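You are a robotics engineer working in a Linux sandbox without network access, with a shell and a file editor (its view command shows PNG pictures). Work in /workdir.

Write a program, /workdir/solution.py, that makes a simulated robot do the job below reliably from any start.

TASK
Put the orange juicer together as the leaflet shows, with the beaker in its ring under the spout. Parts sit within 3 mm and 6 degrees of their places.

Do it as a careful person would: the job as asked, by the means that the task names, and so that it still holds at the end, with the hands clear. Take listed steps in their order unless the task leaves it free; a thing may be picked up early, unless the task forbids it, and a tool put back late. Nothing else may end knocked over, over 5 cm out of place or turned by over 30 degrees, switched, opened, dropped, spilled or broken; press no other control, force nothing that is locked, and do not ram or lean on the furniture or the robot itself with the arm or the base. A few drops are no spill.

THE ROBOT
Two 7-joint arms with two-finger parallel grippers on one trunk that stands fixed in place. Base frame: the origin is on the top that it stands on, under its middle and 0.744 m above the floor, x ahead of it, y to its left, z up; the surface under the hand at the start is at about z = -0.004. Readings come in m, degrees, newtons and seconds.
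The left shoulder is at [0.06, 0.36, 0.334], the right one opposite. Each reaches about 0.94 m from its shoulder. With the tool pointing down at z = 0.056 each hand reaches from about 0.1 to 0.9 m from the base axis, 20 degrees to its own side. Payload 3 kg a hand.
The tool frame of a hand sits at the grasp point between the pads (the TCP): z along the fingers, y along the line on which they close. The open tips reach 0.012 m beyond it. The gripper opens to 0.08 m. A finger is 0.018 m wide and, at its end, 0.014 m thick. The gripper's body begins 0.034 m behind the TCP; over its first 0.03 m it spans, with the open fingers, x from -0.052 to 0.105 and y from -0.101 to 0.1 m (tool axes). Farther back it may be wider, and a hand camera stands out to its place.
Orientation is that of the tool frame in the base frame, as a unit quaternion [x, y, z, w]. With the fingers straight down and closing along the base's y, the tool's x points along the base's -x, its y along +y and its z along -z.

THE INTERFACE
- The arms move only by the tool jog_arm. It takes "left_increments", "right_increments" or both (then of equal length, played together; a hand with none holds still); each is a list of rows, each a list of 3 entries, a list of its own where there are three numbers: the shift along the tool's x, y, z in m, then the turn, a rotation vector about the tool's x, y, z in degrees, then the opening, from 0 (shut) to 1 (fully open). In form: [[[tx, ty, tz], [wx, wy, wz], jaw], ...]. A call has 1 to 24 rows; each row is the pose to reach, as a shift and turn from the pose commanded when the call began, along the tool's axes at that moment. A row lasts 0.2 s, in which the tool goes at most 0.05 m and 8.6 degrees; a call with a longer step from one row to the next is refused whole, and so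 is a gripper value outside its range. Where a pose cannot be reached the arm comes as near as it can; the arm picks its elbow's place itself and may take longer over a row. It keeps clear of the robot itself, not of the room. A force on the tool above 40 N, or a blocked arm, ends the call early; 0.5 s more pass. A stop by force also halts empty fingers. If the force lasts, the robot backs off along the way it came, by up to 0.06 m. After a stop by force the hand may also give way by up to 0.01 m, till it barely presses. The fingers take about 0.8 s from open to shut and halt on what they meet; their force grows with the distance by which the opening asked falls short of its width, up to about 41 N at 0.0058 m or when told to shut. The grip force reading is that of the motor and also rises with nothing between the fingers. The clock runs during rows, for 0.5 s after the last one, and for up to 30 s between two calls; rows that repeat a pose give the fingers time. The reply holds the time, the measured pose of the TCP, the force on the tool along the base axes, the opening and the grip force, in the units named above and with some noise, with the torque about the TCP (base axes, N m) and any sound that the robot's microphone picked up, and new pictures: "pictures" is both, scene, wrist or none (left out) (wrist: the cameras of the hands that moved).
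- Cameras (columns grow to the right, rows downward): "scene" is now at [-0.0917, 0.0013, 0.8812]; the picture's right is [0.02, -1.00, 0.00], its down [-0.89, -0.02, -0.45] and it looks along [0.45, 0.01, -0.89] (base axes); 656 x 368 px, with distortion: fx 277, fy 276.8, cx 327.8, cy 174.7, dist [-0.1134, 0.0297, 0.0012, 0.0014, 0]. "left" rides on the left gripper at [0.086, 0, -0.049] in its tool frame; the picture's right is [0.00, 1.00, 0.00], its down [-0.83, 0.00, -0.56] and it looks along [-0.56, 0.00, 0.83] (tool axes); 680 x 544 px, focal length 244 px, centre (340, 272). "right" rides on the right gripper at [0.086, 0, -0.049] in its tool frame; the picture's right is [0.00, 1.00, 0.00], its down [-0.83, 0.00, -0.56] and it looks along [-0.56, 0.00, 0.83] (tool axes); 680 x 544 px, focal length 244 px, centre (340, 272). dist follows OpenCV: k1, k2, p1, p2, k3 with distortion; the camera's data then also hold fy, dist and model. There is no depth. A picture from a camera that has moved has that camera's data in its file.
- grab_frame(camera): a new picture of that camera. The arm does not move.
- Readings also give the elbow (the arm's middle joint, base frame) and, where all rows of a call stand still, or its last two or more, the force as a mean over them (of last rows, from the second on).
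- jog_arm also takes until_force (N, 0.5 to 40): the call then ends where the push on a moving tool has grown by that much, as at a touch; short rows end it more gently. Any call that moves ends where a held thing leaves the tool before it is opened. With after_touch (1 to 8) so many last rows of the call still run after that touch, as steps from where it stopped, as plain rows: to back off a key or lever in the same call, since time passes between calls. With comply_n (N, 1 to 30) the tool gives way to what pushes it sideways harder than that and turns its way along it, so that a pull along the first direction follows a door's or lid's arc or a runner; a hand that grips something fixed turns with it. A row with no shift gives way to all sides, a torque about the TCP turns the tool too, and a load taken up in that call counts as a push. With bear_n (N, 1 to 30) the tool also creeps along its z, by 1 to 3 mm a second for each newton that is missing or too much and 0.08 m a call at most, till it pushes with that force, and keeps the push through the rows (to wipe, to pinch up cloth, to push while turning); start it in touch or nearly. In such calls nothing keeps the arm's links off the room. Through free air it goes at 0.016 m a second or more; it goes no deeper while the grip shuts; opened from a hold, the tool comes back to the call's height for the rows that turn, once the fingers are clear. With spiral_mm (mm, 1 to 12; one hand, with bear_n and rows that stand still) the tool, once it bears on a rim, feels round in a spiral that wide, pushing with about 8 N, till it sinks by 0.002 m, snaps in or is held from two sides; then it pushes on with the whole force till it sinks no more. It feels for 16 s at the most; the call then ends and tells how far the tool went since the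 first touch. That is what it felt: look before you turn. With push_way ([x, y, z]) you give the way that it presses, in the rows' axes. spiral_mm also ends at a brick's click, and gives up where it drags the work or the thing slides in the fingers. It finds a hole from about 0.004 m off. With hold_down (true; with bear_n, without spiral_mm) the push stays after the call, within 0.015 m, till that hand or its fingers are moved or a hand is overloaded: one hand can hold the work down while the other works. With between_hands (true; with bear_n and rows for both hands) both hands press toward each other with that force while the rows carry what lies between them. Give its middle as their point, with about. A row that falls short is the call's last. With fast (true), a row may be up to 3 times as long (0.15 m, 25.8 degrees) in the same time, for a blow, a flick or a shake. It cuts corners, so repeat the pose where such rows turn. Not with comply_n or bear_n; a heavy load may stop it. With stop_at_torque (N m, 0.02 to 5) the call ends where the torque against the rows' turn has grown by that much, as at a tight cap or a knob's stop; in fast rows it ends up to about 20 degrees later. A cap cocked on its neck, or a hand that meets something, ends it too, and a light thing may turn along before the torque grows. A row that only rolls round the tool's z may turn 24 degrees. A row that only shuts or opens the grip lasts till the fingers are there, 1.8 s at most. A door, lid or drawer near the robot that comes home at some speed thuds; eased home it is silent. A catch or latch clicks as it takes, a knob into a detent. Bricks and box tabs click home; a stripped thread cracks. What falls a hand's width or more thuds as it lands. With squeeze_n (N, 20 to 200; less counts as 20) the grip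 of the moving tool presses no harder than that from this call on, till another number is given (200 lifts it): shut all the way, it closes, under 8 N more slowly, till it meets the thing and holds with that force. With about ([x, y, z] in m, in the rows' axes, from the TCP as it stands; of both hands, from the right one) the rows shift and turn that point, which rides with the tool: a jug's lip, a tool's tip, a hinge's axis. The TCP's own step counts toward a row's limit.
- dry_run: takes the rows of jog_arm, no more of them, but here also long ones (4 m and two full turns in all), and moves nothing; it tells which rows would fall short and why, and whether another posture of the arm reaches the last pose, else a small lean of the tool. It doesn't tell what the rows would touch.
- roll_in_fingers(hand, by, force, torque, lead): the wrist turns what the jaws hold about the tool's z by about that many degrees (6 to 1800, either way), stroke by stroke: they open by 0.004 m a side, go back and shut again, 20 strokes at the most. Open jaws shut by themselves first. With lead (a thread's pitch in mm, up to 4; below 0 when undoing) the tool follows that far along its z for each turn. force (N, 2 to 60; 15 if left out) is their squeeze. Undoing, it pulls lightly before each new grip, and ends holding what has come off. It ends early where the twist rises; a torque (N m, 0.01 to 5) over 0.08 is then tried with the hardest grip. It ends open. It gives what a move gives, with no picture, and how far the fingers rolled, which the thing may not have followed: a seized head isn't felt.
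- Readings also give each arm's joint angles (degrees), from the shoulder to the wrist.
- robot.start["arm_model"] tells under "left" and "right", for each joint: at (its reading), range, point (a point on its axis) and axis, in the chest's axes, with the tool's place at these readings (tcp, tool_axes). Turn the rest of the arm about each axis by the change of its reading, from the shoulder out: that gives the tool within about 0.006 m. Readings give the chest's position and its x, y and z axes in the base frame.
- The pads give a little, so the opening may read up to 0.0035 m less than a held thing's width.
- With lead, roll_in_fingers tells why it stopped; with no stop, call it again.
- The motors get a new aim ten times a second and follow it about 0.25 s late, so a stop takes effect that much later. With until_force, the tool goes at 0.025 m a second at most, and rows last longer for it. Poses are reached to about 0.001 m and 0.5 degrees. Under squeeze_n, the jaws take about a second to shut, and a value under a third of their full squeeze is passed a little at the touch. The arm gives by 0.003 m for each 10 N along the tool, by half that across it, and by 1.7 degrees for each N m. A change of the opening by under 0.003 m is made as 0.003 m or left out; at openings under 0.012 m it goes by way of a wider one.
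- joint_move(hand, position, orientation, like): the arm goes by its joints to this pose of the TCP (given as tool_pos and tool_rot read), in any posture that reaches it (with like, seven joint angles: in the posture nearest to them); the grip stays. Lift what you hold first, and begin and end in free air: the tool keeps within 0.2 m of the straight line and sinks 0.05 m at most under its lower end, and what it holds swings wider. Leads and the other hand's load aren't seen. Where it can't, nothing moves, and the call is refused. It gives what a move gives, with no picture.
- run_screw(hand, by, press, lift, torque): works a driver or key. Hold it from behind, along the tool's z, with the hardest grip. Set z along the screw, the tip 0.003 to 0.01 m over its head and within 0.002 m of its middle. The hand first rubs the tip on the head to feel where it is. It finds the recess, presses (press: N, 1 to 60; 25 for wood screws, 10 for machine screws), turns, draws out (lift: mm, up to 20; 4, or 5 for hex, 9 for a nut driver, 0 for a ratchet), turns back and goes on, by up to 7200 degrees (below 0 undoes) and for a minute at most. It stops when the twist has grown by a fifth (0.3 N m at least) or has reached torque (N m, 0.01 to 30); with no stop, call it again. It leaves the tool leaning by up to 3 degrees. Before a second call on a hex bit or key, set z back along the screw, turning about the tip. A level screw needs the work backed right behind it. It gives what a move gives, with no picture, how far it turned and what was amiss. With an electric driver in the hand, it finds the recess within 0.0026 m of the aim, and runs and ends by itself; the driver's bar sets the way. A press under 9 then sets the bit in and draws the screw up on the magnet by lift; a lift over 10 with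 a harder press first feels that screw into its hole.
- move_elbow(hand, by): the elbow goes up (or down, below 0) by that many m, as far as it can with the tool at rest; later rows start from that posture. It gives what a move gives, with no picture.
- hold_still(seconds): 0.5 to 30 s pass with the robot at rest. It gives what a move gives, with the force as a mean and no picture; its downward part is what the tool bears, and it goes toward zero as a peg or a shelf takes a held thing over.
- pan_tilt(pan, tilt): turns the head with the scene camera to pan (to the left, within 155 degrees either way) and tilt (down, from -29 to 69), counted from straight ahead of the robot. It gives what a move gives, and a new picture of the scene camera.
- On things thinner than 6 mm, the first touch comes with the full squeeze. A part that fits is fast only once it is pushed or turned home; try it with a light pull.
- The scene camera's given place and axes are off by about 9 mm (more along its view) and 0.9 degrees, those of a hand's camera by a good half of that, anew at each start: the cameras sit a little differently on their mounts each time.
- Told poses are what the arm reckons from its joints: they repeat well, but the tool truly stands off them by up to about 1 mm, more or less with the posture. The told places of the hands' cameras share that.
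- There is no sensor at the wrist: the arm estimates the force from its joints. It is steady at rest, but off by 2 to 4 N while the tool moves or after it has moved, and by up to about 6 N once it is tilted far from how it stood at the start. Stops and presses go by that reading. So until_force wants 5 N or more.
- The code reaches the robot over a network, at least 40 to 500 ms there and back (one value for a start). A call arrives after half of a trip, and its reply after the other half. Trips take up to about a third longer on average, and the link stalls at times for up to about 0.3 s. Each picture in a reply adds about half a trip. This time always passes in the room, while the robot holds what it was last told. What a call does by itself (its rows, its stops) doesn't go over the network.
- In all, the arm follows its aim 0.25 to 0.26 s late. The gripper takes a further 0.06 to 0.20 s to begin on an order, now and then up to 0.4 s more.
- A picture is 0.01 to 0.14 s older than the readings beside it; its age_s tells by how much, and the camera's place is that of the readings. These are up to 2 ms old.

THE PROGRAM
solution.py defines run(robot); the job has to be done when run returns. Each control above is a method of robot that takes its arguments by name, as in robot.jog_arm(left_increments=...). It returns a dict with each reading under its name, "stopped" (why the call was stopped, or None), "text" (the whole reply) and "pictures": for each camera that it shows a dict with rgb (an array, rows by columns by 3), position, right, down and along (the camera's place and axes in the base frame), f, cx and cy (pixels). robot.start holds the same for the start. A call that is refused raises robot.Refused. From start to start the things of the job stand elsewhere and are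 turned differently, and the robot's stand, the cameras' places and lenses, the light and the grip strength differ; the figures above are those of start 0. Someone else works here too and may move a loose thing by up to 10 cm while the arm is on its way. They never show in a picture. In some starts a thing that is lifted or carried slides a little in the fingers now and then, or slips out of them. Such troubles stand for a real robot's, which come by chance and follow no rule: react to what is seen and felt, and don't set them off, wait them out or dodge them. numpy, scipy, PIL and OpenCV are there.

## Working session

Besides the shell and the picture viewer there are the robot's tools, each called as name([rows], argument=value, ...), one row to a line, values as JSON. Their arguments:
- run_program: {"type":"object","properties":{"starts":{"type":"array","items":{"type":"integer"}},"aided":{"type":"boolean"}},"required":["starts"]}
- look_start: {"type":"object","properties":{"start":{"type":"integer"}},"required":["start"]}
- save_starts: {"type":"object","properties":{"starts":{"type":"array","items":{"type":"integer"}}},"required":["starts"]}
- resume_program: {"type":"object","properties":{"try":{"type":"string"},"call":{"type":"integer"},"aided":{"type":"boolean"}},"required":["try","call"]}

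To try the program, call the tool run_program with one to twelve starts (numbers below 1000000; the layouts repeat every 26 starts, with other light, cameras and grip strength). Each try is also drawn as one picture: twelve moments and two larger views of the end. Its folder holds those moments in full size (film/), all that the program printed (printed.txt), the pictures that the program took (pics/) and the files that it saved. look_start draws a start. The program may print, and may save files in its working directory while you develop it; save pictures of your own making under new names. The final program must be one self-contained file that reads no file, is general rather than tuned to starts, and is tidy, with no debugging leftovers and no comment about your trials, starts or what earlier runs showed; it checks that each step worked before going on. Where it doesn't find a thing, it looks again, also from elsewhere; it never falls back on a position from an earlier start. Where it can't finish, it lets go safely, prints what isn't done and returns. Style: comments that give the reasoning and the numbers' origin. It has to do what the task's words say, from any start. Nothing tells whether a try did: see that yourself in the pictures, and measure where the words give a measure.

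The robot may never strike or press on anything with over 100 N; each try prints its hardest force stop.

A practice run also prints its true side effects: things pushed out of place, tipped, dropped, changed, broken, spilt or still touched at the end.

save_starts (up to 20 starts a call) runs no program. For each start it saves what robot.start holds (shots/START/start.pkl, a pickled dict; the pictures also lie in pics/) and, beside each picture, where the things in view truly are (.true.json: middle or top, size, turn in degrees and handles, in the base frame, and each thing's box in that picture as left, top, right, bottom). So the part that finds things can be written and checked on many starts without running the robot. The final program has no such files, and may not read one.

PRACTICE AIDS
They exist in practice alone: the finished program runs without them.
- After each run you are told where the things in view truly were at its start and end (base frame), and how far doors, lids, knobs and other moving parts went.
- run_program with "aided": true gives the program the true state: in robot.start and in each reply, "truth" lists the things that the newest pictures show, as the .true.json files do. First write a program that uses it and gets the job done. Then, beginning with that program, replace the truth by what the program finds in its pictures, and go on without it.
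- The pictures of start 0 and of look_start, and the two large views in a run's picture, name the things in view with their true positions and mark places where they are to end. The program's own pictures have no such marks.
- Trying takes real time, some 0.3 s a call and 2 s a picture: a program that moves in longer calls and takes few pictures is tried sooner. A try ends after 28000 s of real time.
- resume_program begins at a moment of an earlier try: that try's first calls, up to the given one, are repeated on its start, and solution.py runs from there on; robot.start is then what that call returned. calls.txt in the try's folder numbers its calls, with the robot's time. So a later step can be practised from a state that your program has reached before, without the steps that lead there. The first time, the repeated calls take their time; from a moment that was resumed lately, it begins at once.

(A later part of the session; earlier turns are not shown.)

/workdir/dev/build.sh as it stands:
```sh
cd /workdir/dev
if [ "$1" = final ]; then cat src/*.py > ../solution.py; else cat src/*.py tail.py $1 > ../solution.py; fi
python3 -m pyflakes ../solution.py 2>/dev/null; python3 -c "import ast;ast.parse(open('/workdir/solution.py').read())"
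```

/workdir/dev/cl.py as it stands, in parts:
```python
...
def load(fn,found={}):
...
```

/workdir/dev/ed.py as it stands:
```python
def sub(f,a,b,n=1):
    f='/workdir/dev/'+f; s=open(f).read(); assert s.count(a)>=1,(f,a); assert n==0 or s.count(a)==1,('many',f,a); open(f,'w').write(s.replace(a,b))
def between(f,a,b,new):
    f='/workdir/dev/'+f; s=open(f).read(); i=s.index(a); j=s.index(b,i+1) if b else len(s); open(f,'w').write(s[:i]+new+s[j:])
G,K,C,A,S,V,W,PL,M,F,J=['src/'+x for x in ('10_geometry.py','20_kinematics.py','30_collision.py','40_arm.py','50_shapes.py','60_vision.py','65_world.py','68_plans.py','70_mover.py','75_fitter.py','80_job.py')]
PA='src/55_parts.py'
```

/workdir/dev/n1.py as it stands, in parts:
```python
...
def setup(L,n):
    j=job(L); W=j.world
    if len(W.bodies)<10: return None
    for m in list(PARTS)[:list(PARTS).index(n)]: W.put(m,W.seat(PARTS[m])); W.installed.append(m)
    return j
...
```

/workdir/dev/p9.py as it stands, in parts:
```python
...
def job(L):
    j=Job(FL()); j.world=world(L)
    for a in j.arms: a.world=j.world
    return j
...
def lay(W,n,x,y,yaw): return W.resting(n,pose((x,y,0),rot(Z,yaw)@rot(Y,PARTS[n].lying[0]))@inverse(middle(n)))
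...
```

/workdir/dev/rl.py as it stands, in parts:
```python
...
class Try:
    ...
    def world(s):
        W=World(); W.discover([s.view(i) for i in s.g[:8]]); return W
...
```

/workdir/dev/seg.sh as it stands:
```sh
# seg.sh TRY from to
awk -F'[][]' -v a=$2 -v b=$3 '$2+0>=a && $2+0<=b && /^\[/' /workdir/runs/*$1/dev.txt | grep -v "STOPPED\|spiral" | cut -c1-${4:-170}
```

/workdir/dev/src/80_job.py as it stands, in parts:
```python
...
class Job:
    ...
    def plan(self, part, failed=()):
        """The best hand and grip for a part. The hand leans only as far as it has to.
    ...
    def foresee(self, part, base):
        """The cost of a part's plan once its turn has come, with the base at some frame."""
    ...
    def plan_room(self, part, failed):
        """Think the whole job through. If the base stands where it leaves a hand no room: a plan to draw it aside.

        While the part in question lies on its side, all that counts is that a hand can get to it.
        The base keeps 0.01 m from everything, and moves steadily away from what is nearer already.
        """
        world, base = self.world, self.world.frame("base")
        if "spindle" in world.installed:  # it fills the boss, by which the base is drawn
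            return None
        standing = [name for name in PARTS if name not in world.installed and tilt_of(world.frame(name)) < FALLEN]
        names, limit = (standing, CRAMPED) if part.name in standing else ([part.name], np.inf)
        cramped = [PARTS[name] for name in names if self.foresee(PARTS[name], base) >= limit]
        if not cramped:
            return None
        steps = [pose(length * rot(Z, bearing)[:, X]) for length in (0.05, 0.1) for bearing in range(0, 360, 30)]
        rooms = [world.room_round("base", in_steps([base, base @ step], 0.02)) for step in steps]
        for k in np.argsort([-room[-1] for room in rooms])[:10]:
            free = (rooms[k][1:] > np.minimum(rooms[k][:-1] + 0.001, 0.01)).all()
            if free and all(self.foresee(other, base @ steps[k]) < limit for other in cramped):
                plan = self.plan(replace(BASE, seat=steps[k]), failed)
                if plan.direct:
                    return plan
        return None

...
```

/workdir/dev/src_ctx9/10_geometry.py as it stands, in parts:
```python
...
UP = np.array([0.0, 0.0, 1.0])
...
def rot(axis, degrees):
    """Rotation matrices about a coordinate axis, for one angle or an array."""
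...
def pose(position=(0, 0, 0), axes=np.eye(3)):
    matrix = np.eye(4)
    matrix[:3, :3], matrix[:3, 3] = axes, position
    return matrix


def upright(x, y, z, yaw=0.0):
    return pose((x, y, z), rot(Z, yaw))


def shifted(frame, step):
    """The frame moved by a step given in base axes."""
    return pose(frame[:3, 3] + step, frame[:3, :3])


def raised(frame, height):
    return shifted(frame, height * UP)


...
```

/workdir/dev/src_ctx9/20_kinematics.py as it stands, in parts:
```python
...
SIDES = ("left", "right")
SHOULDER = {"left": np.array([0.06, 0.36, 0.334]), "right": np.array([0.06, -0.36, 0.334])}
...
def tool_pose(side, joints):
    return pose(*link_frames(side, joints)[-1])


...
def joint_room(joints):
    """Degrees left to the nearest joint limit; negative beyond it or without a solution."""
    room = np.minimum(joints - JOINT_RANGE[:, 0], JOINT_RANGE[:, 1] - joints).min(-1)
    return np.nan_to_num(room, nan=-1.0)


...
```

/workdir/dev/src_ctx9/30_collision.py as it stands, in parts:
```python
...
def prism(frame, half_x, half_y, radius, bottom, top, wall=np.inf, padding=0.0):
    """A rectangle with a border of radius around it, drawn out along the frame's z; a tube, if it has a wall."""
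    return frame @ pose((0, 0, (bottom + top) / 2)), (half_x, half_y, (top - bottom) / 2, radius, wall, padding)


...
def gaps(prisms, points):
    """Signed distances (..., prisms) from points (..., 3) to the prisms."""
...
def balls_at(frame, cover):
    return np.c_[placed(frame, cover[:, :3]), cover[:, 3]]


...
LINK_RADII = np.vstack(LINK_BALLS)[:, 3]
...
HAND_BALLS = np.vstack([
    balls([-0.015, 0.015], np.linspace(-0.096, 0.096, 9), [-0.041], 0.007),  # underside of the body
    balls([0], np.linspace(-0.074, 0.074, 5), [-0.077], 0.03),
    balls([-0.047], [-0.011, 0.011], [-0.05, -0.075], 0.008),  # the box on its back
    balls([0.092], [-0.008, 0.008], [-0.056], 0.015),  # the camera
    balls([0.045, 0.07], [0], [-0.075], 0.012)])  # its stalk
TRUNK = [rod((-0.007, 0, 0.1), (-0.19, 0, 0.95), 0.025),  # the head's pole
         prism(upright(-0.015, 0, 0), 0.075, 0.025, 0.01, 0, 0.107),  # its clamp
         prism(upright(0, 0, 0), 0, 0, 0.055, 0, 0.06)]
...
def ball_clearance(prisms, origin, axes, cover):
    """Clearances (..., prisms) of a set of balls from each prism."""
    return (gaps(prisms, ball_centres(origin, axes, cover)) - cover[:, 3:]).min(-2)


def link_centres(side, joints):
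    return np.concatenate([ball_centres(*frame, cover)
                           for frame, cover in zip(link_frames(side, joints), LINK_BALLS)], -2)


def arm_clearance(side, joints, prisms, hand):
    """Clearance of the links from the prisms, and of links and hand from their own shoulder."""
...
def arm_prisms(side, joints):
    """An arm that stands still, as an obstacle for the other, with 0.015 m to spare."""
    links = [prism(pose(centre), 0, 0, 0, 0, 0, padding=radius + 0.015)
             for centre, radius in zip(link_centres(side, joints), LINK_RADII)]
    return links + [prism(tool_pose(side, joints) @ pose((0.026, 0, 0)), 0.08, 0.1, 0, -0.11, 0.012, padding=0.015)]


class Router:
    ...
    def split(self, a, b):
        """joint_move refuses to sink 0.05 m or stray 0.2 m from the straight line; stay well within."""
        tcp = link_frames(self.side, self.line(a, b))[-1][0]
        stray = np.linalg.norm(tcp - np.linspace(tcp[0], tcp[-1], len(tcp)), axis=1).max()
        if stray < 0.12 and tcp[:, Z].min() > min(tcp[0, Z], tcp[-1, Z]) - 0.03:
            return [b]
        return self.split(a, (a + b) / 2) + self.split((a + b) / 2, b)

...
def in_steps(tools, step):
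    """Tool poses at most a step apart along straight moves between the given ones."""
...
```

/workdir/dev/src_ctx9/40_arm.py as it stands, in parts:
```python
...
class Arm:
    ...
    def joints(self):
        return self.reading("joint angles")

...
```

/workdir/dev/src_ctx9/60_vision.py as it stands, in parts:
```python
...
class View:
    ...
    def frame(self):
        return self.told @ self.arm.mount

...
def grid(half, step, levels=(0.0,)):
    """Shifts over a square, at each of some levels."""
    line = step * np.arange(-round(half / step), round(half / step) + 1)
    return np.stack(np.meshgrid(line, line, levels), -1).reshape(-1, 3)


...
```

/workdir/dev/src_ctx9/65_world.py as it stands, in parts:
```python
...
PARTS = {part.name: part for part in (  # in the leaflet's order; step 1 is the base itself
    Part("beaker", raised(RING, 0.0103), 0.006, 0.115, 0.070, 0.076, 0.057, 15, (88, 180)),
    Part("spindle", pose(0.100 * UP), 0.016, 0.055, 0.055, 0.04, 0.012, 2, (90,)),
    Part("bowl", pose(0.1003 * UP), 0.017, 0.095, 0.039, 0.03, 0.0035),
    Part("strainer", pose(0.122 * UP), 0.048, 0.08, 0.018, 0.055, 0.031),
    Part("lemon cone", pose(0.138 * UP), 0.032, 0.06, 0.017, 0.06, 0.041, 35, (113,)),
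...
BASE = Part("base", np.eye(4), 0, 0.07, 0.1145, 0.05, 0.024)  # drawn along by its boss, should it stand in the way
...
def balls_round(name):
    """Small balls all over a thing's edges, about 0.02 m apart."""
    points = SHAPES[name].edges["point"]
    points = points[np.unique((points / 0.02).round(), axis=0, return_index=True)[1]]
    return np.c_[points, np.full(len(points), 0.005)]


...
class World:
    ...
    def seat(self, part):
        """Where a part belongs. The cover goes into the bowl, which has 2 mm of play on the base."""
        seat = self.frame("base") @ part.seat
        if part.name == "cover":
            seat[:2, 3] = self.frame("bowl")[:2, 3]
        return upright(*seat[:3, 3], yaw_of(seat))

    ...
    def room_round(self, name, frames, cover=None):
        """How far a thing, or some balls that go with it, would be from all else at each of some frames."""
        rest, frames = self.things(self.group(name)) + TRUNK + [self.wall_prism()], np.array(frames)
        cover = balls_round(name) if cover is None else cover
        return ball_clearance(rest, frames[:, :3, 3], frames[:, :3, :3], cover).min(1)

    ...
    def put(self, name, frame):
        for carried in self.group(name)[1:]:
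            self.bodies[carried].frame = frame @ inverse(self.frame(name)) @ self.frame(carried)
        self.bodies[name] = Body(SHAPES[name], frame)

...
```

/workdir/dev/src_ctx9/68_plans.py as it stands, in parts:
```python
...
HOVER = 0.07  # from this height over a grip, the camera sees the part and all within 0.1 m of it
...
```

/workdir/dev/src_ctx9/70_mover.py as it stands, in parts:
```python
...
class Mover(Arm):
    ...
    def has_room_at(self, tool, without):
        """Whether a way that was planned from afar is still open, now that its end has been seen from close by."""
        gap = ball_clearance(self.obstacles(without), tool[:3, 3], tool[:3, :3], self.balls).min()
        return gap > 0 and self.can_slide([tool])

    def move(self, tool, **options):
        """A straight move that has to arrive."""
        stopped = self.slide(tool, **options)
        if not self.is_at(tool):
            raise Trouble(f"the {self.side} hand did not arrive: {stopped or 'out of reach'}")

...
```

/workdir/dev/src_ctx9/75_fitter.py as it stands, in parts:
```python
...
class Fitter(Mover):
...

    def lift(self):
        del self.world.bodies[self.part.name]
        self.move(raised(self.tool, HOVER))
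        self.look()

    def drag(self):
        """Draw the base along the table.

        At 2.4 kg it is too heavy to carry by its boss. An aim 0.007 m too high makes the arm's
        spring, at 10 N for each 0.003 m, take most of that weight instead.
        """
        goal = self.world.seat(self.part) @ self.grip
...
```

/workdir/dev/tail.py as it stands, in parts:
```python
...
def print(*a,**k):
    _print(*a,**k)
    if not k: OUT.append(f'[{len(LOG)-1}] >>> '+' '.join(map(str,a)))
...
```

```bash
cd /workdir/dev; for t in 249 275; do n=$(grep "swung" ../runs/040_start$t/dev.txt | sed 's/\[\([0-9]*\)\].*/\1/'); sh seg.sh 040_start$t $((n-40)) $((n+45)) 200; echo; done
```

```text
[151] REFUSED joint_move it found no way there; nothing moved
[153] REFUSED joint_move it found no way there; nothing moved
[154] REFUSED joint_move it found no way there; nothing moved
[155] REFUSED joint_move it found no way there; nothing moved
[157] REFUSED joint_move it found no way there; nothing moved
[160]    travel left True 11 [ 46.  -9.   4. 146.   2.  43. -91.]
[163]    grip 1.26 1.06 change [-0.1 -0.1  0.3 -0.1 -0.1 -0.1] w 2.90 [297.4  71.7 186.2] yaw 93.0 tilt 0.2
[163]    follow base 1 True [0.82] moved 0.5 [298.5  71.2  -9.3] yaw 92.4 tilt 0.0
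[166]    grip 1.27 1.07 change [ 0.1  0.  -0.3  0.   0.1  0. ] w 2.90 [298.6  70.5 119.8] yaw 92.5 tilt 0.2
[166]    follow base 1 True [0.77] moved 0.2 [298.3  71.3  -9.3] yaw 92.4 tilt 0.0
[168]    lower [ 0.6 -0.1 -0.1] F [ 1.9  1.6 -0.8]
[172]    follow base 1 True [0.63, 0.71, 0.18, 0.19] moved 1.2 [299.4  70.6  -9.3] yaw 93.9 tilt 0.0
[172] SEATED? bowl True level 0.66 free 0.50 score 0.74 [ 0. -0. -0.] t0 [-0.2  0.2 -0.6] t0 [299.4  70.6  91. ] yaw 93.9 tilt 0.0
[172] >>> The bowl is in its place.
[172] PLAN strainer 4.05 ('left', -10, True) cpu 1 t 269.90
[177]    follow strainer 1 True [0.78] moved 0.5 [ 141.5 -223.6   -9.3] yaw 2.9 tilt 0.0
[181]    follow strainer 1 True [0.73] moved 0.2 [ 141.4 -223.6   -9.3] yaw 2.9 tilt 0.0
[185]    follow strainer 1 True [0.69, 0.66, 0.28, 0.26] moved 0.1 [ 141.3 -223.6   -9.3] yaw 3.2 tilt 0.0
[191] >>> Trying again: the strainer has swung round in the fingers.
[197]    lower [ 272.7 -101.6 -120.2] F [0.1 3.  4.8]
[204]    travel left True 4 [-130.   -8.    0.  132.    0.   56.    0.]
[220] HUNT strainer 4 True score 0.71 share 0.38 [572.7 -30.2  -9.3] [572.7 -30.2  -9.3] yaw -60.1 tilt 0.0 level True
[220] PLAN strainer 2.19 ('right', 0, True) cpu 1 t 349.70
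[226]    follow strainer 1 True [0.65, 0.65, 0.14, 0.08] moved 0.1 [572.6 -30.2  -9.3] yaw -60.0 tilt 0.0
[230]    follow strainer 1 True [0.59, 0.62, 0.19, 0.18] moved 0.1 [572.6 -30.1  -9.3] yaw -59.9 tilt 0.0
[234]    follow strainer 1 True [0.56, 0.53, 0.33, 0.31] moved 0.1 [572.5 -30.3  -9.3] yaw -60.4 tilt 0.0

[185]    grip 1.58 1.38 change [-0.4  0.3  0.1 -0.3  0.1 -0.1] w 3.00 [340.8 351.7  58.8] yaw 40.5 tilt 0.9
[190]    grip 1.50 1.30 change [-0.3 -0.2 -0.4 -0.1 -0.   0. ] w 3.00 [298.3  71.6 185.9] yaw 92.7 tilt 0.4
[190]    follow base 1 True [0.86] moved 0.6 [297.6  71.1  -9.3] yaw 93.0 tilt 0.0
[193]    grip 1.43 1.23 change [ 0.2  0.   0.   0.   0.  -0.1] w 3.00 [296.9  70.7 119.8] yaw 93.2 tilt 0.3
[193]    follow base 1 True [0.78] moved 0.4 [297.9  71.2  -9.3] yaw 92.8 tilt 0.0
[195]    lower [ 0.2  0.5 -0. ] F [ 0.7  0.4 -0.3]
[199]    follow base 1 True [0.74] moved 0.2 [297.9  71.1  -9.3] yaw 92.8 tilt 0.0
[199] SEATED? bowl True level 0.85 free 0.59 score 0.81 [ 0.1 -0.  -0. ] t0 [ 0.1  0.2 -0.3] t0 [297.9  71.1  91. ] yaw 92.8 tilt 0.0
[199] >>> The bowl is in its place.
[199] PLAN strainer 4.10 ('left', -10, True) cpu 2 t 365.50
[203]    travel right True 4 [-130.   -8.    0.  132.    0.   56.    0.]
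[208]    travel left True 4 [ 76.  28.   6. 125.  -2.  17. -10.]
[211]    follow strainer 1 True [0.6, 0.61, 0.14, 0.19] moved 0.6 [ 142.  -223.8   -9.3] yaw -12.8 tilt 0.0
[215]    follow strainer 1 True [0.5, 0.5, 0.21, 0.24] moved 0.2 [ 142.1 -223.7   -9.3] yaw -13.0 tilt 0.0
[219]    follow strainer 1 True [0.44, 0.48, 0.05, 0.21] moved 0.3 [ 141.9 -224.    -9.3] yaw -13.0 tilt 0.0
[225] >>> Trying again: the strainer has swung round in the fingers.
[231]    lower [   5.6  229.5 -120.6] F [-0.9 -0.4  0.8]
[246]    follow base 4 True [0.75] moved 0.2 [297.9  71.3  -9.3] yaw 92.5 tilt 0.0
[246] HUNT strainer 4 True score 0.74 share 0.47 [303.5 300.4  -9.3] [303.5 300.4  -9.3] yaw -1.6 tilt 0.0 level True
[246] PLAN strainer 2.89 ('right', 0, True) cpu 1 t 459.70
[253]    travel right True 4 [72. 46. -2. 89.  2. 46.  0.]
[256]    follow strainer 1 True [0.76] moved 0.3 [303.2 300.3  -9.3] yaw -1.6 tilt 0.0
[260]    follow strainer 1 True [0.62, 0.63, 0.28, 0.22] moved 0.2 [303.  300.4  -9.3] yaw -1.8 tilt 0.0
[264]    follow strainer 1 True [0.69, 0.7, 0.31, 0.26] moved 0.3 [303.1 300.6  -9.3] yaw -1.8 tilt 0.0
[270]    grip 1.45 1.25 change [ 0.2 -0.1 -0.4  0.2  0.1  0. ] w 31.20 [302.5 300.3  61.3] yaw -21.9 tilt 0.1
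```

```bash
cd /workdir/dev; for t in 247 249 250 271 275 297; do echo == $t; grep -h "REFUSED" ../runs/040_start$t/dev.txt | sed 's/^\[[0-9]*\] //; s/[0-9.]\+/N/g' | cut -c1-170 | sort | uniq -c; grep -h "travel\|CANNOT" ../runs/040_start$t/dev.txt | awk '$5>8 || $4=="False"' | cut -c1-150; done
```

```text
== 247
== 249
     12 REFUSED joint_move it found no way there; nothing moved
[54]    travel left True 15 [  84.    4.    1.  150.   -0.   27. -100.]
[160]    travel left True 11 [ 46.  -9.   4. 146.   2.  43. -91.]
== 250
== 271
    103 REFUSED joint_move it found no way there; nothing moved
[216]    travel left False 24 [76. 63. -2. 57.  2. 60. 20.]
[264]    travel left False 48 [76. 63. -2. 57.  2. 60. 15.]
[304]    travel left False 40 [ 76.  63.  -2.  57.   2.  60. -70.]
[346]    travel left False 42 [ 76.  63.  -2.  57.   2.  60. -75.]
== 275
     19 REFUSED joint_move it found no way there; nothing moved
[50]    travel left False 12 [ 81.   4.   4. 150.  -1.  27.  -7.]
[72]    travel left True 22 [  81.    4.    4.  150.   -1.   27. -102.]
== 297
     61 REFUSED joint_move it found no way there; nothing moved
[190]    travel left False 42 [75. 62.  1. 58. -1. 60. 20.]
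[242]    travel left True 52 [ 75.  62.   1.  58.  -1.  60. -70.]
```

```bash
cd /workdir/dev; python3 rl.py 040_start249 177 181 185 191; python3 - <<'E'
from rl import *
for t,a,b in (('040_start249',185,192),('040_start275',219,226)):
  T=Try(t)
  for i in range(a,b):
    c,x,r=T.L[i]
    if 'left_force' in r: print(i,c,np.array(r['left_tool_pos'])*1000,r['left_force'],r['left_wrist_torque'],r['left_grip_width'],r['stopped'])
T=Try('040_start271')
for i in range(190,232):
    c,x,r=T.L[i]
    if isinstance(r,str): print(i,'ref',np.round(x['like']))
    elif 'left_force' in r: print(i,c,np.round(r['left_joint angles']),np.round(r['left_tool_pos'],2),r['stopped'] and r['stopped'][:80])
E
```

```text
187 jog_arm [ 141.7 -223.5   10.7] [1.0, 0.8, 1.6] [0.14, -0.04, -0.02] 0.0547 None
188 jog_arm [ 141.6 -223.5   10.5] [1.0, 0.9, 1.7] [0.13, -0.03, -0.02] 0.031 None
189 jog_arm [ 141.6 -223.7   79.9] [1.3, 2.4, 0.9] [-0.06, 0.12, -0.08] 0.0306 None
190 hold_still [ 141.8 -223.7   80.3] [1.3, 2.2, 0.4] [-0.05, 0.13, -0.07] 0.0306 None
221 jog_arm [ 141.4 -223.7    9.8] [-0.7, -0.1, 1.4] [-0.12, -0.12, -0.02] 0.0543 None
222 jog_arm [ 141.4 -223.6    9.7] [-0.6, -0.2, 1.6] [-0.12, -0.11, -0.02] 0.0308 None
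223 jog_arm [ 141.7 -223.1   79.4] [0.8, 1.6, 0.6] [-0.19, 0.01, -0.14] 0.0304 None
224 hold_still [ 141.8 -223.2   79.1] [0.8, 1.0, 0.5] [-0.17, 0.01, -0.12] 0.0304 None
190 joint_move [-129.   -8.   -1.  132.   -0.   56.    0.] [-0.25  0.74  0.31] None
191 joint_move [-129.   -8.   -1.  132.   -0.   56.    0.] [-0.25  0.74  0.31] None
192 jog_arm [-129.   -8.   -1.  132.   -0.   56.    0.] [-0.25  0.74  0.31] None
193 joint_move [-84.  -5.  13. 119.   2.  68.   8.] [0.24 0.85 0.36] None
194 joint_move [-48.  -1.  37. 107.   4.  81.  16.] [0.59 0.45 0.41] None
195 joint_move [-30.  -1.  48.  95.   4.  74.  16.] [0.62 0.16 0.52] None
196 joint_move [23. 31. 23. 76.  3. 67. 18.] [ 0.59 -0.14  0.36] None
197 ref [76. 63. -2. 57.  2. 60. 20.]
198 joint_move [55. 50.  9. 64.  2. 64. 20.] [ 0.43 -0.32  0.19] None
199 ref [76. 63. -2. 57.  2. 60. 20.]
200 joint_move [67. 58.  3. 60.  1. 62. 20.] [ 0.33 -0.37  0.12] None
201 ref [76. 63. -2. 57.  2. 60. 20.]
202 ref [73. 61. -0. 58.  2. 61. 20.]
203 joint_move [69. 59.  3. 60. -0. 61. 21.] [ 0.31 -0.38  0.11] None
204 ref [76. 63. -2. 57.  2. 60. 20.]
205 ref [73. 61. -0. 58.  1. 61. 20.]
206 ref [71. 60.  2. 59.  1. 61. 21.]
207 jog_arm [ 55.  70.  40.  55. -40.  67.  35.] [ 0.26 -0.39  0.08] None
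208 joint_move [ 62.  62.  19.  57. -24.  63.  19.] [ 0.31 -0.38  0.1 ] None
209 ref [76. 63. -2. 57.  2. 60. 20.]
210 ref [70. 63.  6. 57. -8. 62. 20.]
211 ref [ 66.  62.  13.  57. -16.  63.  19.]
212 jog_arm [ 58.  67.  30.  56. -32.  65.  29.] [ 0.27 -0.39  0.08] None
213 ref [73. 63.  2. 56. -4. 60. 21.]
214 ref [ 67.  64.  13.  56. -15.  62.  24.]
215 ref [ 63.  65.  21.  56. -23.  64.  27.]
216 jog_arm [ 59.  67.  29.  55. -32.  64.  30.] [ 0.28 -0.39  0.08] None
217 joint_move [ 62.  66.  22.  56. -23.  64.  28.] [ 0.28 -0.38  0.07] None
218 ref [76. 63. -2. 57.  2. 60. 15.]
219 ref [71. 64.  7. 56. -8. 62. 20.]
220 ref [ 66.  65.  15.  56. -16.  63.  24.]
221 jog_arm [ 59.  67.  29.  56. -30.  64.  27.] [ 0.26 -0.39  0.07] None
222 ref [ 62.  65.  22.  56. -19.  63.  24.]
223 ref [ 61.  66.  25.  56. -23.  64.  26.]
224 ref [ 60.  66.  27.  56. -27.  64.  26.]
225 jog_arm [ 56.  68.  33.  55. -31.  66.  28.] [ 0.26 -0.39  0.08] None
226 ref [76. 63. -2. 57.  2. 60. 15.]
227 ref [ 68.  65.  12.  56. -11.  63.  20.]
228 ref [ 62.  66.  23.  56. -21.  64.  24.]
229 jog_arm [ 58.  69.  32.  56. -32.  66.  28.] [ 0.25 -0.39  0.06] None
230 joint_move [ 65.  66.  17.  55. -16.  63.  23.] [ 0.26 -0.39  0.06] None
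231 ref [76. 63. -2. 57.  2. 60. 15.]
```

View /tmp/m.png

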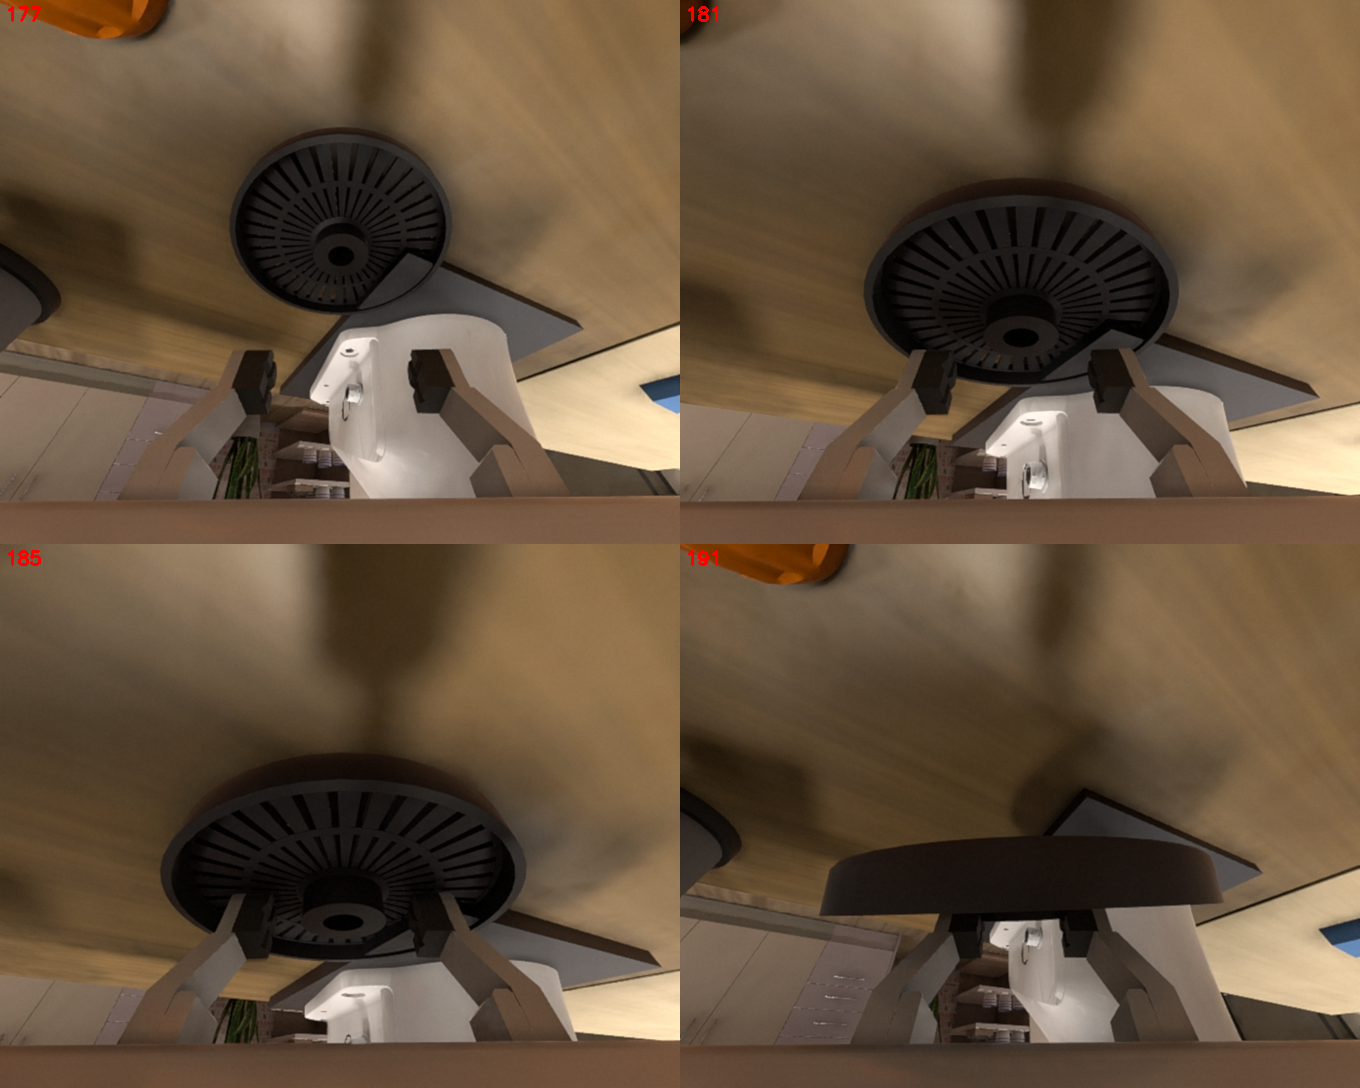

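```bash
cd /workdir/dev; cat > n4.py <<'E'
from rl import *
import os
R=[];A=[]
for d in sorted(glob.glob('/workdir/runs/0[34]*')):
    if not os.path.exists(d+'/log.pkl'): continue
    L=pickle.load(open(d+'/log.pkl','rb')); st=dict(L[0][2])
    for i,(c,x,r) in enumerate(L):
        if c=='joint_move':
            s=x['hand']; o=[k for k in SIDES if k!=s][0]; q=np.array(x['like']); q0=np.array(st[s+'_joint angles']); qo=np.array(st[o+'_joint angles'])
            def m(q):
                C=link_centres(s,q[None])[0,8:]; H=balls_at(tool_pose(s,q),HAND_BALLS); P=TRUNK+arm_prisms(o,qo); k=3 if o==list(SHOULDER)[0] else 6; own=9-k
                g=gaps(P,C)-LINK_RADII[8:,None]; h=gaps(P,H[:,:3])-H[:,3:]; a=np.vstack([g,h]).min(0)
                return np.array([a[0],a[1:3].min(),a[k],a[k+1],a[9:].min(),a[own],a[own+1],arm_clearance(s,q[None],[prism(upright(9,9,9),0,0,0,0,0)],HAND_BALLS)[0]])*1000
            if isinstance(r,str):
                if np.abs(q-q0).max()<10: R.append((d[-12:],i,s[0],np.minimum(m(q),m(q0)),q))
            else: A.append(m(q))
        if not isinstance(r,str): st.update(r)
A=np.array(A); np.set_printoptions(precision=0,floatmode='fixed'); print('pole clamp ocol ofoot oarm col foot self',len(A))
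for p in (0,0.1,0.5,2): print(p,np.percentile(A,p,axis=0).round())
seen={}
for d,i,s,m,q in R: seen.setdefault((d,s,i//60),[]).append((m,q))
for k,v in seen.items(): print(*k,len(v),np.max([m for m,q in v],0).round(),np.mean([q for m,q in v],0).round())
E
python3 n4.py | sed 's/\. / /g; s/\.\]/]/g; s/  */ /g'
```

```text
pole clamp ocol ofoot oarm col foot self 4943
0 [19 26 22 5 17 55 25 34]
0.1 [25 33 31 9 21 58 29 43]
0.5 [43 56 37 16 28 82 54 60]
2 [ 71 91 62 43 51 120 175 90]
030_start145 l 1 2 [ 64 69 116 90 113 190 239 159] [ 69 3 15 150 -1 27 -94]
031_start167 l 2 10 [142 262 99 73 56 125 247 297] [ 65 65 18 56 -16 64 27]
031_start167 l 3 10 [156 256 76 46 37 114 225 300] [ 57 69 34 53 -33 69 7]
031_start167 l 4 6 [146 253 80 51 29 118 232 300] [ 60 68 29 53 -31 68 -59]
031_start171 l 0 1 [ 67 62 116 89 114 190 233 157] [ 80 4 4 150 -0 27 -99]
032_start206 r 3 7 [149 128 36 6 42 160 305 253] [ 65 33 14 114 41 34 -113]
033_start218 l 2 4 [105 281 60 30 28 132 261 284] [70 54 5 73 -5 54 31]
033_start219 l 3 13 [143 265 88 59 54 123 243 299] [ 67 64 13 56 -13 62 24]
033_start219 l 4 13 [142 258 80 55 32 119 235 299] [ 60 67 29 55 -29 66 -63]
033_start219 l 5 2 [145 249 73 43 16 113 221 300] [ 58 69 34 54 -36 68 -66]
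040_start249 l 0 1 [ 66 62 116 89 114 190 232 157] [ 79 3 5 150 -0 27 -100]
040_start271 l 3 12 [140 262 92 62 58 124 245 299] [ 68 64 12 57 -12 62 23]
040_start271 l 4 11 [142 257 90 69 53 119 235 298] [ 62 67 22 54 -23 65 -22]
040_start271 l 5 9 [153 247 85 55 49 116 228 299] [ 62 68 25 53 -25 66 -64]
040_start275 l 0 2 [ 62 70 163 136 134 190 241 157] [ 78 3 6 150 -0 27 -48]
040_start275 l 1 3 [ 64 61 116 89 112 189 233 160] [ 64 4 20 150 -3 27 -100]
040_start297 l 2 10 [140 260 79 49 46 124 245 299] [ 68 63 11 58 -12 62 24]
040_start297 l 3 8 [147 253 75 45 27 120 236 299] [ 62 66 23 56 -23 64 -51]
040_start297 l 4 2 [ 96 247 82 52 40 119 235 290] [ 71 63 4 57 -5 61 -69]
```

```bash
cd /workdir/dev; cat > n5.py <<'E'
from rl import *
import os
seen={}
for d in sorted(glob.glob('/workdir/runs/0[234]*')):
    if not os.path.exists(d+'/dev.txt'): continue
    L=pickle.load(open(d+'/log.pkl','rb'))
    for i,(c,x,r) in enumerate(L):
        if c=='joint_move' and not isinstance(r,str) and x['like'][1]>56 and int(d.split('start')[1])%26!=11:
            seen[(int(d.split('start')[1])%26,x['hand'][0])]=max(seen.get((int(d.split('start')[1])%26,x['hand'][0]),[0]),[round(x['like'][1]),[round(v) for v in x['like']],[round(v,2) for v in x['position']]])
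for k,v in sorted(seen.items()): print(k,v[1:])
E
python3 n5.py; cat > n6.py <<'E'
from n1 import *
for L,n in ((11,'strainer'),(15,'beaker'),(15,'strainer'),(10,'strainer'),(24,'bowl')):
  j=setup(L,n)
  for a in list(j.arms):
    keep=j.arms; j.arms=[a]; p=j.plan(PARTS[n]); j.arms=keep
    print(L,n,a.side,round(p.cost,1),p.arm and (round(np.degrees(np.arcsin(p.grip[2,0]))),p.direct))
E
python3 n6.py; grep -A16 "^def awkwardness" src/20_kinematics.py
```

```text
(0, 'r') [[47, 58, 36, 78, -4, 64, -113], [0.19, 0.32, 0.09]]
(1, 'r') [[54, 57, 27, 69, -26, 59, 75], [0.3, 0.36, 0.1]]
(9, 'r') [[54, 60, 30, 67, -30, 61, -45], [0.29, 0.37, 0.1]]
(10, 'r') [[22, 62, 73, 125, -75, 61, 28], [0.02, 0.17, 0.09]]
(20, 'r') [[62, 65, 12, 50, -12, 66, -115], [0.35, 0.38, 0.1]]
11 strainer left 4.1 (0, True)
11 strainer right 4.2 (0, True)
15 beaker left 2.2 (0, True)
15 beaker right 4.9 (-15, True)
15 strainer left 4.1 (-10, True)
15 strainer right 6.4 (-15, True)
10 strainer left 3.3 (0, True)
10 strainer right 4.2 (0, True)
24 bowl left 2.0 (0, True)
24 bowl right 2.3 (0, True)
def awkwardness(side, joints):
    """The cost of a posture: low with the elbow up, an untwisted arm and room in every joint.

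    Costs here and below are in points, which only rank choices; an easy way has about one.
    """
    elbow_height = link_frames(side, joints)[1][0][..., Z]
    twist = np.abs(joints[..., [0, 2, 4]]) @ [0.004, 0.008, 0.006]
    return (twist + 8 * np.maximum(0.58 - elbow_height, 0) + 0.04 * np.maximum(5 - joints[..., 5], 0)
            + 0.15 * np.maximum(14 - joint_room(joints), 0))


def follow(side, joints, tools):
    """Postures (len(tools), n, 7) that the least joint motion passes on a way through tool poses.

    This is close to what the arm does by itself in a jog; like the arm, it spares a joint that
    nears its limit. Each pose takes five Newton steps, in which a radian counts as 0.3 m, about
    the hand's length. A posture that still misses the pose by a millimetre turns to NaN.
```

```bash
cd /workdir/dev; grep -A4 "^def grid" src/*.py; cat > e_.py <<'E'
from ed import *
sub(K,'''    """The cost of a posture: low with the elbow up, an untwisted arm and room in every joint.
''','''    """The cost of a posture: low with the elbow up, an arm that isn't twisted or stretched, and room in every joint.
''')
sub(K,'''            + 0.15 * np.maximum(14 - joint_room(joints), 0))
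''','''            + 0.06 * np.maximum(joints[..., 1] - 55, 0) + 0.15 * np.maximum(14 - joint_room(joints), 0))
''')
sub(F,'''    def lift(self):
        del self.world.bodies[self.part.name]
        self.move(raised(self.tool, HOVER))
''','''    def lift(self):
        """Lift the part: straight up, or on a slant if its rim would brush an arm's foot."""
        del self.world.bodies[self.part.name]
        steps, held = grid(0.03, 0.015, (HOVER,)), self.held
        aside = np.linalg.norm(steps[:, :2], axis=1)
        gap = ball_clearance(TRUNK, held[:3, 3] + steps, held[:3, :3], balls_round(self.part.name)).min(1)
        end = shifted(self.tool, steps[np.argmin(aside - 2 * np.minimum(gap, 0.02))])
        if gap[aside.argmin()] > 0 or not self.has_room_at(end, ()):
            end = raised(self.tool, HOVER)
        self.move(end)
''')
E
python3 e_.py; sh build.sh; python3 lint.py; cat > n7.py <<'E'
from n1 import *
for L in range(26):
    W=world(L)
    for n in PARTS:
        if n in W.bodies:
            f=W.frame(n); g=ball_clearance(TRUNK,f[:3,3]+HOVER*UP,f[:3,:3],balls_round(n)).min()
            if g<0.02: print(L,n,round(g*1000))
E
python3 n7.py; python3 n6.py | head -2
```

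```text
src/60_vision.py:def grid(half, step, levels=(0.0,)):
src/60_vision.py-    """Shifts over a square, at each of some levels."""
src/60_vision.py-    line = step * np.arange(-round(half / step), round(half / step) + 1)
src/60_vision.py-    return np.stack(np.meshgrid(line, line, levels), -1).reshape(-1, 3)
src/60_vision.py-
once: ['__add__']
no doc: []
long: [] lines 2260
0 strainer 15
3 strainer 13
8 strainer 2
9 strainer 17
13 strainer 10
15 strainer -9
21 strainer 9
22 beaker 11
22 bowl 16
24 lemon cone 4
25 lemon cone 10
11 strainer left 5.1 (0, True)
11 strainer right 4.2 (0, True)
```

run_program(starts=[301,323,327,349])

```text
start 301: the program ran to its end; ended at 560 s after 354 calls; force stops 0; side effects: none; picture: runs/041_start301/film.png
truly, at the start (base frame, m): juicer base middle [0.338, 0.073, 0.049], turned 93.0 degrees; juice beaker middle [0.101, -0.073, 0.028], turned 50.0 degrees; drive spindle middle [0.152, 0.106, 0.031], turned -89.0 degrees; juicer bowl middle [0.331, 0.406, 0.013], turned 39.0 degrees; pulp strainer middle [0.142, -0.224, -0.001], turned 96.0 degrees; lemon cone middle [0.421, 0.212, 0.012], turned 144.0 degrees; orange cone middle [0.213, -0.097, 0.018], turned -129.0 degrees; dust cover middle [0.456, -0.224, 0.035], turned 23.0 degrees; leaflet middle [0.615, 0.305, 0.123], turned -96.0 degrees
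truly, at the end (base frame, m): juicer base middle [0.338, 0.073, 0.049], turned 93.0 degrees; juice beaker middle [0.407, 0.076, 0.038], turned -27.0 degrees; juicer bowl middle [0.313, 0.072, 0.113], turned 93.0 degrees; pulp strainer middle [0.298, 0.071, 0.121], turned 68.0 degrees; orange cone middle [0.298, 0.071, 0.159], turned -52.0 degrees; dust cover middle [0.299, 0.072, 0.173], turned 180.0 degrees
The beaker is in its place.
The spindle is in its place.
The bowl is in its place.
The strainer is in its place.
The lemon cone is in its place.
The orange cone is in its place.
The cover is in its place.
The juicer is put together.

start 323: the program ran to its end; ended at 502 s after 307 calls; force stops 0; side effects: none; picture: runs/041_start323/film.png
truly, at the start (base frame, m): juicer base middle [0.303, -0.089, 0.051], turned -89.0 degrees; juice beaker middle [0.398, -0.251, 0.03], turned 24.0 degrees; drive spindle middle [0.215, 0.048, 0.033], turned -76.0 degrees; juicer bowl middle [0.276, 0.308, 0.015], turned -109.0 degrees; pulp strainer middle [0.259, -0.395, 0.001], turned -171.0 degrees; lemon cone middle [0.316, 0.055, 0.014], turned -23.0 degrees; orange cone middle [0.566, 0.013, 0.02], turned -60.0 degrees; dust cover middle [0.608, -0.259, 0.037], turned -128.0 degrees; leaflet middle [0.591, 0.288, 0.125], turned -88.0 degrees
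truly, at the end (base frame, m): juicer base middle [0.303, -0.089, 0.051], turned -89.0 degrees; juice beaker middle [0.234, -0.091, 0.04], turned 62.0 degrees; juicer bowl middle [0.329, -0.089, 0.115], turned -88.0 degrees; pulp strainer middle [0.344, -0.088, 0.123], turned -6.0 degrees; orange cone middle [0.345, -0.089, 0.161], turned -101.0 degrees; dust cover middle [0.344, -0.088, 0.175], turned -126.0 degrees
The beaker is in its place.
The spindle is in its place.
The bowl is in its place.
The strainer is in its place.
The lemon cone is in its place.
The orange cone is in its place.
The cover is in its place.
The juicer is put together.

start 327: the program ran to its end; ended at 529 s after 338 calls; force stops 0; side effects: none; picture: runs/041_start327/film.png
truly, at the start (base frame, m): juicer base middle [0.338, 0.073, 0.049], turned 93.0 degrees; juice beaker middle [0.101, -0.073, 0.028], turned 50.0 degrees; drive spindle middle [0.152, 0.106, 0.031], turned -89.0 degrees; juicer bowl middle [0.331, 0.406, 0.013], turned 39.0 degrees; pulp strainer middle [0.142, -0.224, -0.001], turned 96.0 degrees; lemon cone middle [0.421, 0.211, 0.012], turned 144.0 degrees; orange cone middle [0.213, -0.097, 0.018], turned -129.0 degrees; dust cover middle [0.456, -0.224, 0.035], turned 23.0 degrees; leaflet middle [0.615, 0.305, 0.123], turned -96.0 degrees
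truly, at the end (base frame, m): juicer base middle [0.338, 0.073, 0.049], turned 93.0 degrees; juice beaker middle [0.408, 0.076, 0.038], turned 64.0 degrees; juicer bowl middle [0.314, 0.072, 0.113], turned 92.0 degrees; pulp strainer middle [0.299, 0.072, 0.121], turned 9.0 degrees; orange cone middle [0.299, 0.07, 0.159], turned 175.0 degrees; dust cover middle [0.299, 0.072, 0.173], turned -173.0 degrees
The beaker is in its place.
The spindle is in its place.
The bowl is in its place.
The strainer is in its place.
The lemon cone is in its place.
The orange cone is in its place.
The cover is in its place.
The juicer is put together.

start 349: the program ran to its end; ended at 482 s after 306 calls; force stops 0; side effects: none; picture: runs/041_start349/film.png
truly, at the start (base frame, m): juicer base middle [0.303, -0.089, 0.051], turned -89.0 degrees; juice beaker middle [0.398, -0.251, 0.03], turned 24.0 degrees; drive spindle middle [0.215, 0.048, 0.033], turned -76.0 degrees; juicer bowl middle [0.276, 0.308, 0.015], turned -109.0 degrees; pulp strainer middle [0.259, -0.395, 0.001], turned -171.0 degrees; lemon cone middle [0.316, 0.055, 0.014], turned -23.0 degrees; orange cone middle [0.566, 0.013, 0.02], turned -60.0 degrees; dust cover middle [0.608, -0.259, 0.037], turned -128.0 degrees; leaflet middle [0.591, 0.288, 0.125], turned -88.0 degrees; spindle holder middle [0.215, 0.048, 0.005], turned -76.0 degrees
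truly, at the end (base frame, m): juicer base middle [0.303, -0.089, 0.051], turned -89.0 degrees; juice beaker middle [0.233, -0.091, 0.04], turned 55.0 degrees; juicer bowl middle [0.328, -0.09, 0.115], turned -89.0 degrees; pulp strainer middle [0.344, -0.089, 0.123], turned -12.0 degrees; orange cone middle [0.344, -0.089, 0.161], turned -104.0 degrees; dust cover middle [0.343, -0.089, 0.175], turned -127.0 degrees
The beaker is in its place.
The spindle is in its place.
The bowl is in its place.
The strainer is in its place.
The lemon cone is in its place.
The orange cone is in its place.
The cover is in its place.
The juicer is put together.
```

```bash
cd /workdir/dev; cat > n8.py <<'E'
from n1 import *
L=int(sys.argv[1]); j=job(L); W=j.world; b=W.frame('base')
c={n:j.foresee(p,b) for n,p in PARTS.items()}; print(L,{k[:3]:round(float(v),1) for k,v in c.items()})
bad=[n for n in c if c[n]>7]
for length in (0.045,0.1):
  out=[]
  for a in range(0,360,30):
    f=b@pose(length*rot(Z,a)[:,0]); r=W.room_round('base',in_steps([b,f],0.02))
    if r.min()>0.01: out.append((round(max(j.foresee(PARTS[n],f) for n in bad),1),a,round(r[-1]*1000)))
  print(length,[tuple(map(float,o)) for o in sorted(out)[:4]])
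E
export OMP_NUM_THREADS=1; (timeout 550 python3 n8.py 8 > /tmp/a.txt 2>&1 &) ; timeout 550 python3 n8.py 25; sleep 20; cat /tmp/a.txt
```

```text
25 {'bea': 3.2, 'spi': 2.0, 'bow': 4.7, 'str': 2.9, 'lem': inf, 'ora': 1.5, 'cov': 0.9}
0.045 [(6.0, 180.0, 31.0), (6.1, 210.0, 53.0), (6.4, 240.0, 70.0), (10.3, 270.0, 65.0)]
0.1 [(6.0, 270.0, 65.0), (6.2, 180.0, 31.0), (6.2, 210.0, 72.0), (6.2, 240.0, 84.0)]
8 {'bea': inf, 'spi': 1.2, 'bow': 2.3, 'str': 3.3, 'lem': 2.1, 'ora': 2.8, 'cov': 1.3}
0.045 [(3.3, 120.0, 23.0), (3.7, 90.0, 24.0), (3.7, 150.0, 13.0), (4.3, 180.0, 21.0)]
0.1 [(1.8, 90.0, 36.0)]
```

```bash
cd /workdir/dev; cat > e_.py <<'E'
from ed import *
s=open(J).read() if J.endswith('.py') and '/' in J else None
a='        steps = [pose(length * rot(Z, bearing)'
i=s.index(a); k=s.index('        return None\n\n    def find')
s=s[:i]+'''        for length in (0.043, 0.1):  # if it can, the base stays within the task's 0.05 m of its place
            offers = []
            for step in (pose(length * rot(Z, bearing)[:, X]) for bearing in range(0, 360, 30)):
                room = world.room_round("base", in_steps([base, base @ step], 0.02))
                free = (room[1:] > np.minimum(room[:-1] + 0.001, 0.01)).all()
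                cost = max(self.foresee(other, base @ step) for other in cramped) if free else np.inf
                if cost < limit:
                    offers.append((cost - 30 * room[-1], step))
            for _, step in sorted(offers, key=lambda offer: offer[0]):
                plan = self.plan(replace(BASE, seat=step), failed)
                if plan.direct:
                    return plan
'''+s[k:]
open(J,'w').write(s)
E
grep -n "^J\|J=" ed.py; python3 e_.py; sh build.sh; python3 lint.py; grep -A32 "def plan_room" src/80_job.py; cat > n9.py <<'E'
from n1 import *
for L in (8,25):
  j=job(L); W=j.world; b=W.frame('base'); t0=time.process_time(); p=j.plan_room(PARTS['beaker'],[]); t=time.process_time()-t0
  print(L,p.part.seat[:2,3],round(t),{n[:3]:round(float(j.foresee(q,b@p.part.seat)),1) for n,q in PARTS.items()})
j=setup(12,'beaker'); j.world.put('beaker',lay(j.world,'beaker',0.481,-0.071,145)); print(j.plan_room(PARTS['beaker'],[]).part.seat[:2,3])
E
OMP_NUM_THREADS=1 python3 n9.py
```

```text
5:G,K,C,A,S,V,W,PL,M,F,J=['src/'+x for x in ('10_geometry.py','20_kinematics.py','30_collision.py','40_arm.py','50_shapes.py','60_vision.py','65_world.py','68_plans.py','70_mover.py','75_fitter.py','80_job.py')]
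once: ['__add__']
no doc: []
long: [] lines 2264
    def plan_room(self, part, failed):
        """Think the whole job through. If the base stands where it leaves a hand no room: a plan to draw it aside.

        While the part in question lies on its side, all that counts is that a hand can get to it.
        The base keeps 0.01 m from everything, and moves steadily away from what is nearer already.
        """
        world, base = self.world, self.world.frame("base")
        if "spindle" in world.installed:  # it fills the boss, by which the base is drawn
            return None
        standing = [name for name in PARTS if name not in world.installed and tilt_of(world.frame(name)) < FALLEN]
        names, limit = (standing, CRAMPED) if part.name in standing else ([part.name], np.inf)
        cramped = [PARTS[name] for name in names if self.foresee(PARTS[name], base) >= limit]
        if not cramped:
            return None
        for length in (0.043, 0.1):  # if it can, the base stays within the task's 0.05 m of its place
            offers = []
            for step in (pose(length * rot(Z, bearing)[:, X]) for bearing in range(0, 360, 30)):
                room = world.room_round("base", in_steps([base, base @ step], 0.02))
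                free = (room[1:] > np.minimum(room[:-1] + 0.001, 0.01)).all()
                cost = max(self.foresee(other, base @ step) for other in cramped) if free else np.inf
                if cost < limit:
                    offers.append((cost - 30 * room[-1], step))
            for _, step in sorted(offers, key=lambda offer: offer[0]):
                plan = self.plan(replace(BASE, seat=step), failed)
                if plan.direct:
                    return plan
        return None

    def find(self, part):
        """Look for a part round the place where it was last seen, and failing that all over the table.

        What is found from afar is looked at again from close by.
        """
8 [-0.02  0.04] 32 {'bea': 3.6, 'spi': 1.2, 'bow': 2.4, 'str': 3.3, 'lem': 2.1, 'ora': 2.8, 'cov': 1.4}
25 [-0.02 -0.04] 81 {'bea': 2.3, 'spi': 2.0, 'bow': 3.6, 'str': 2.9, 'lem': 6.5, 'ora': 1.5, 'cov': 0.9}
[0.04 0.  ]
```

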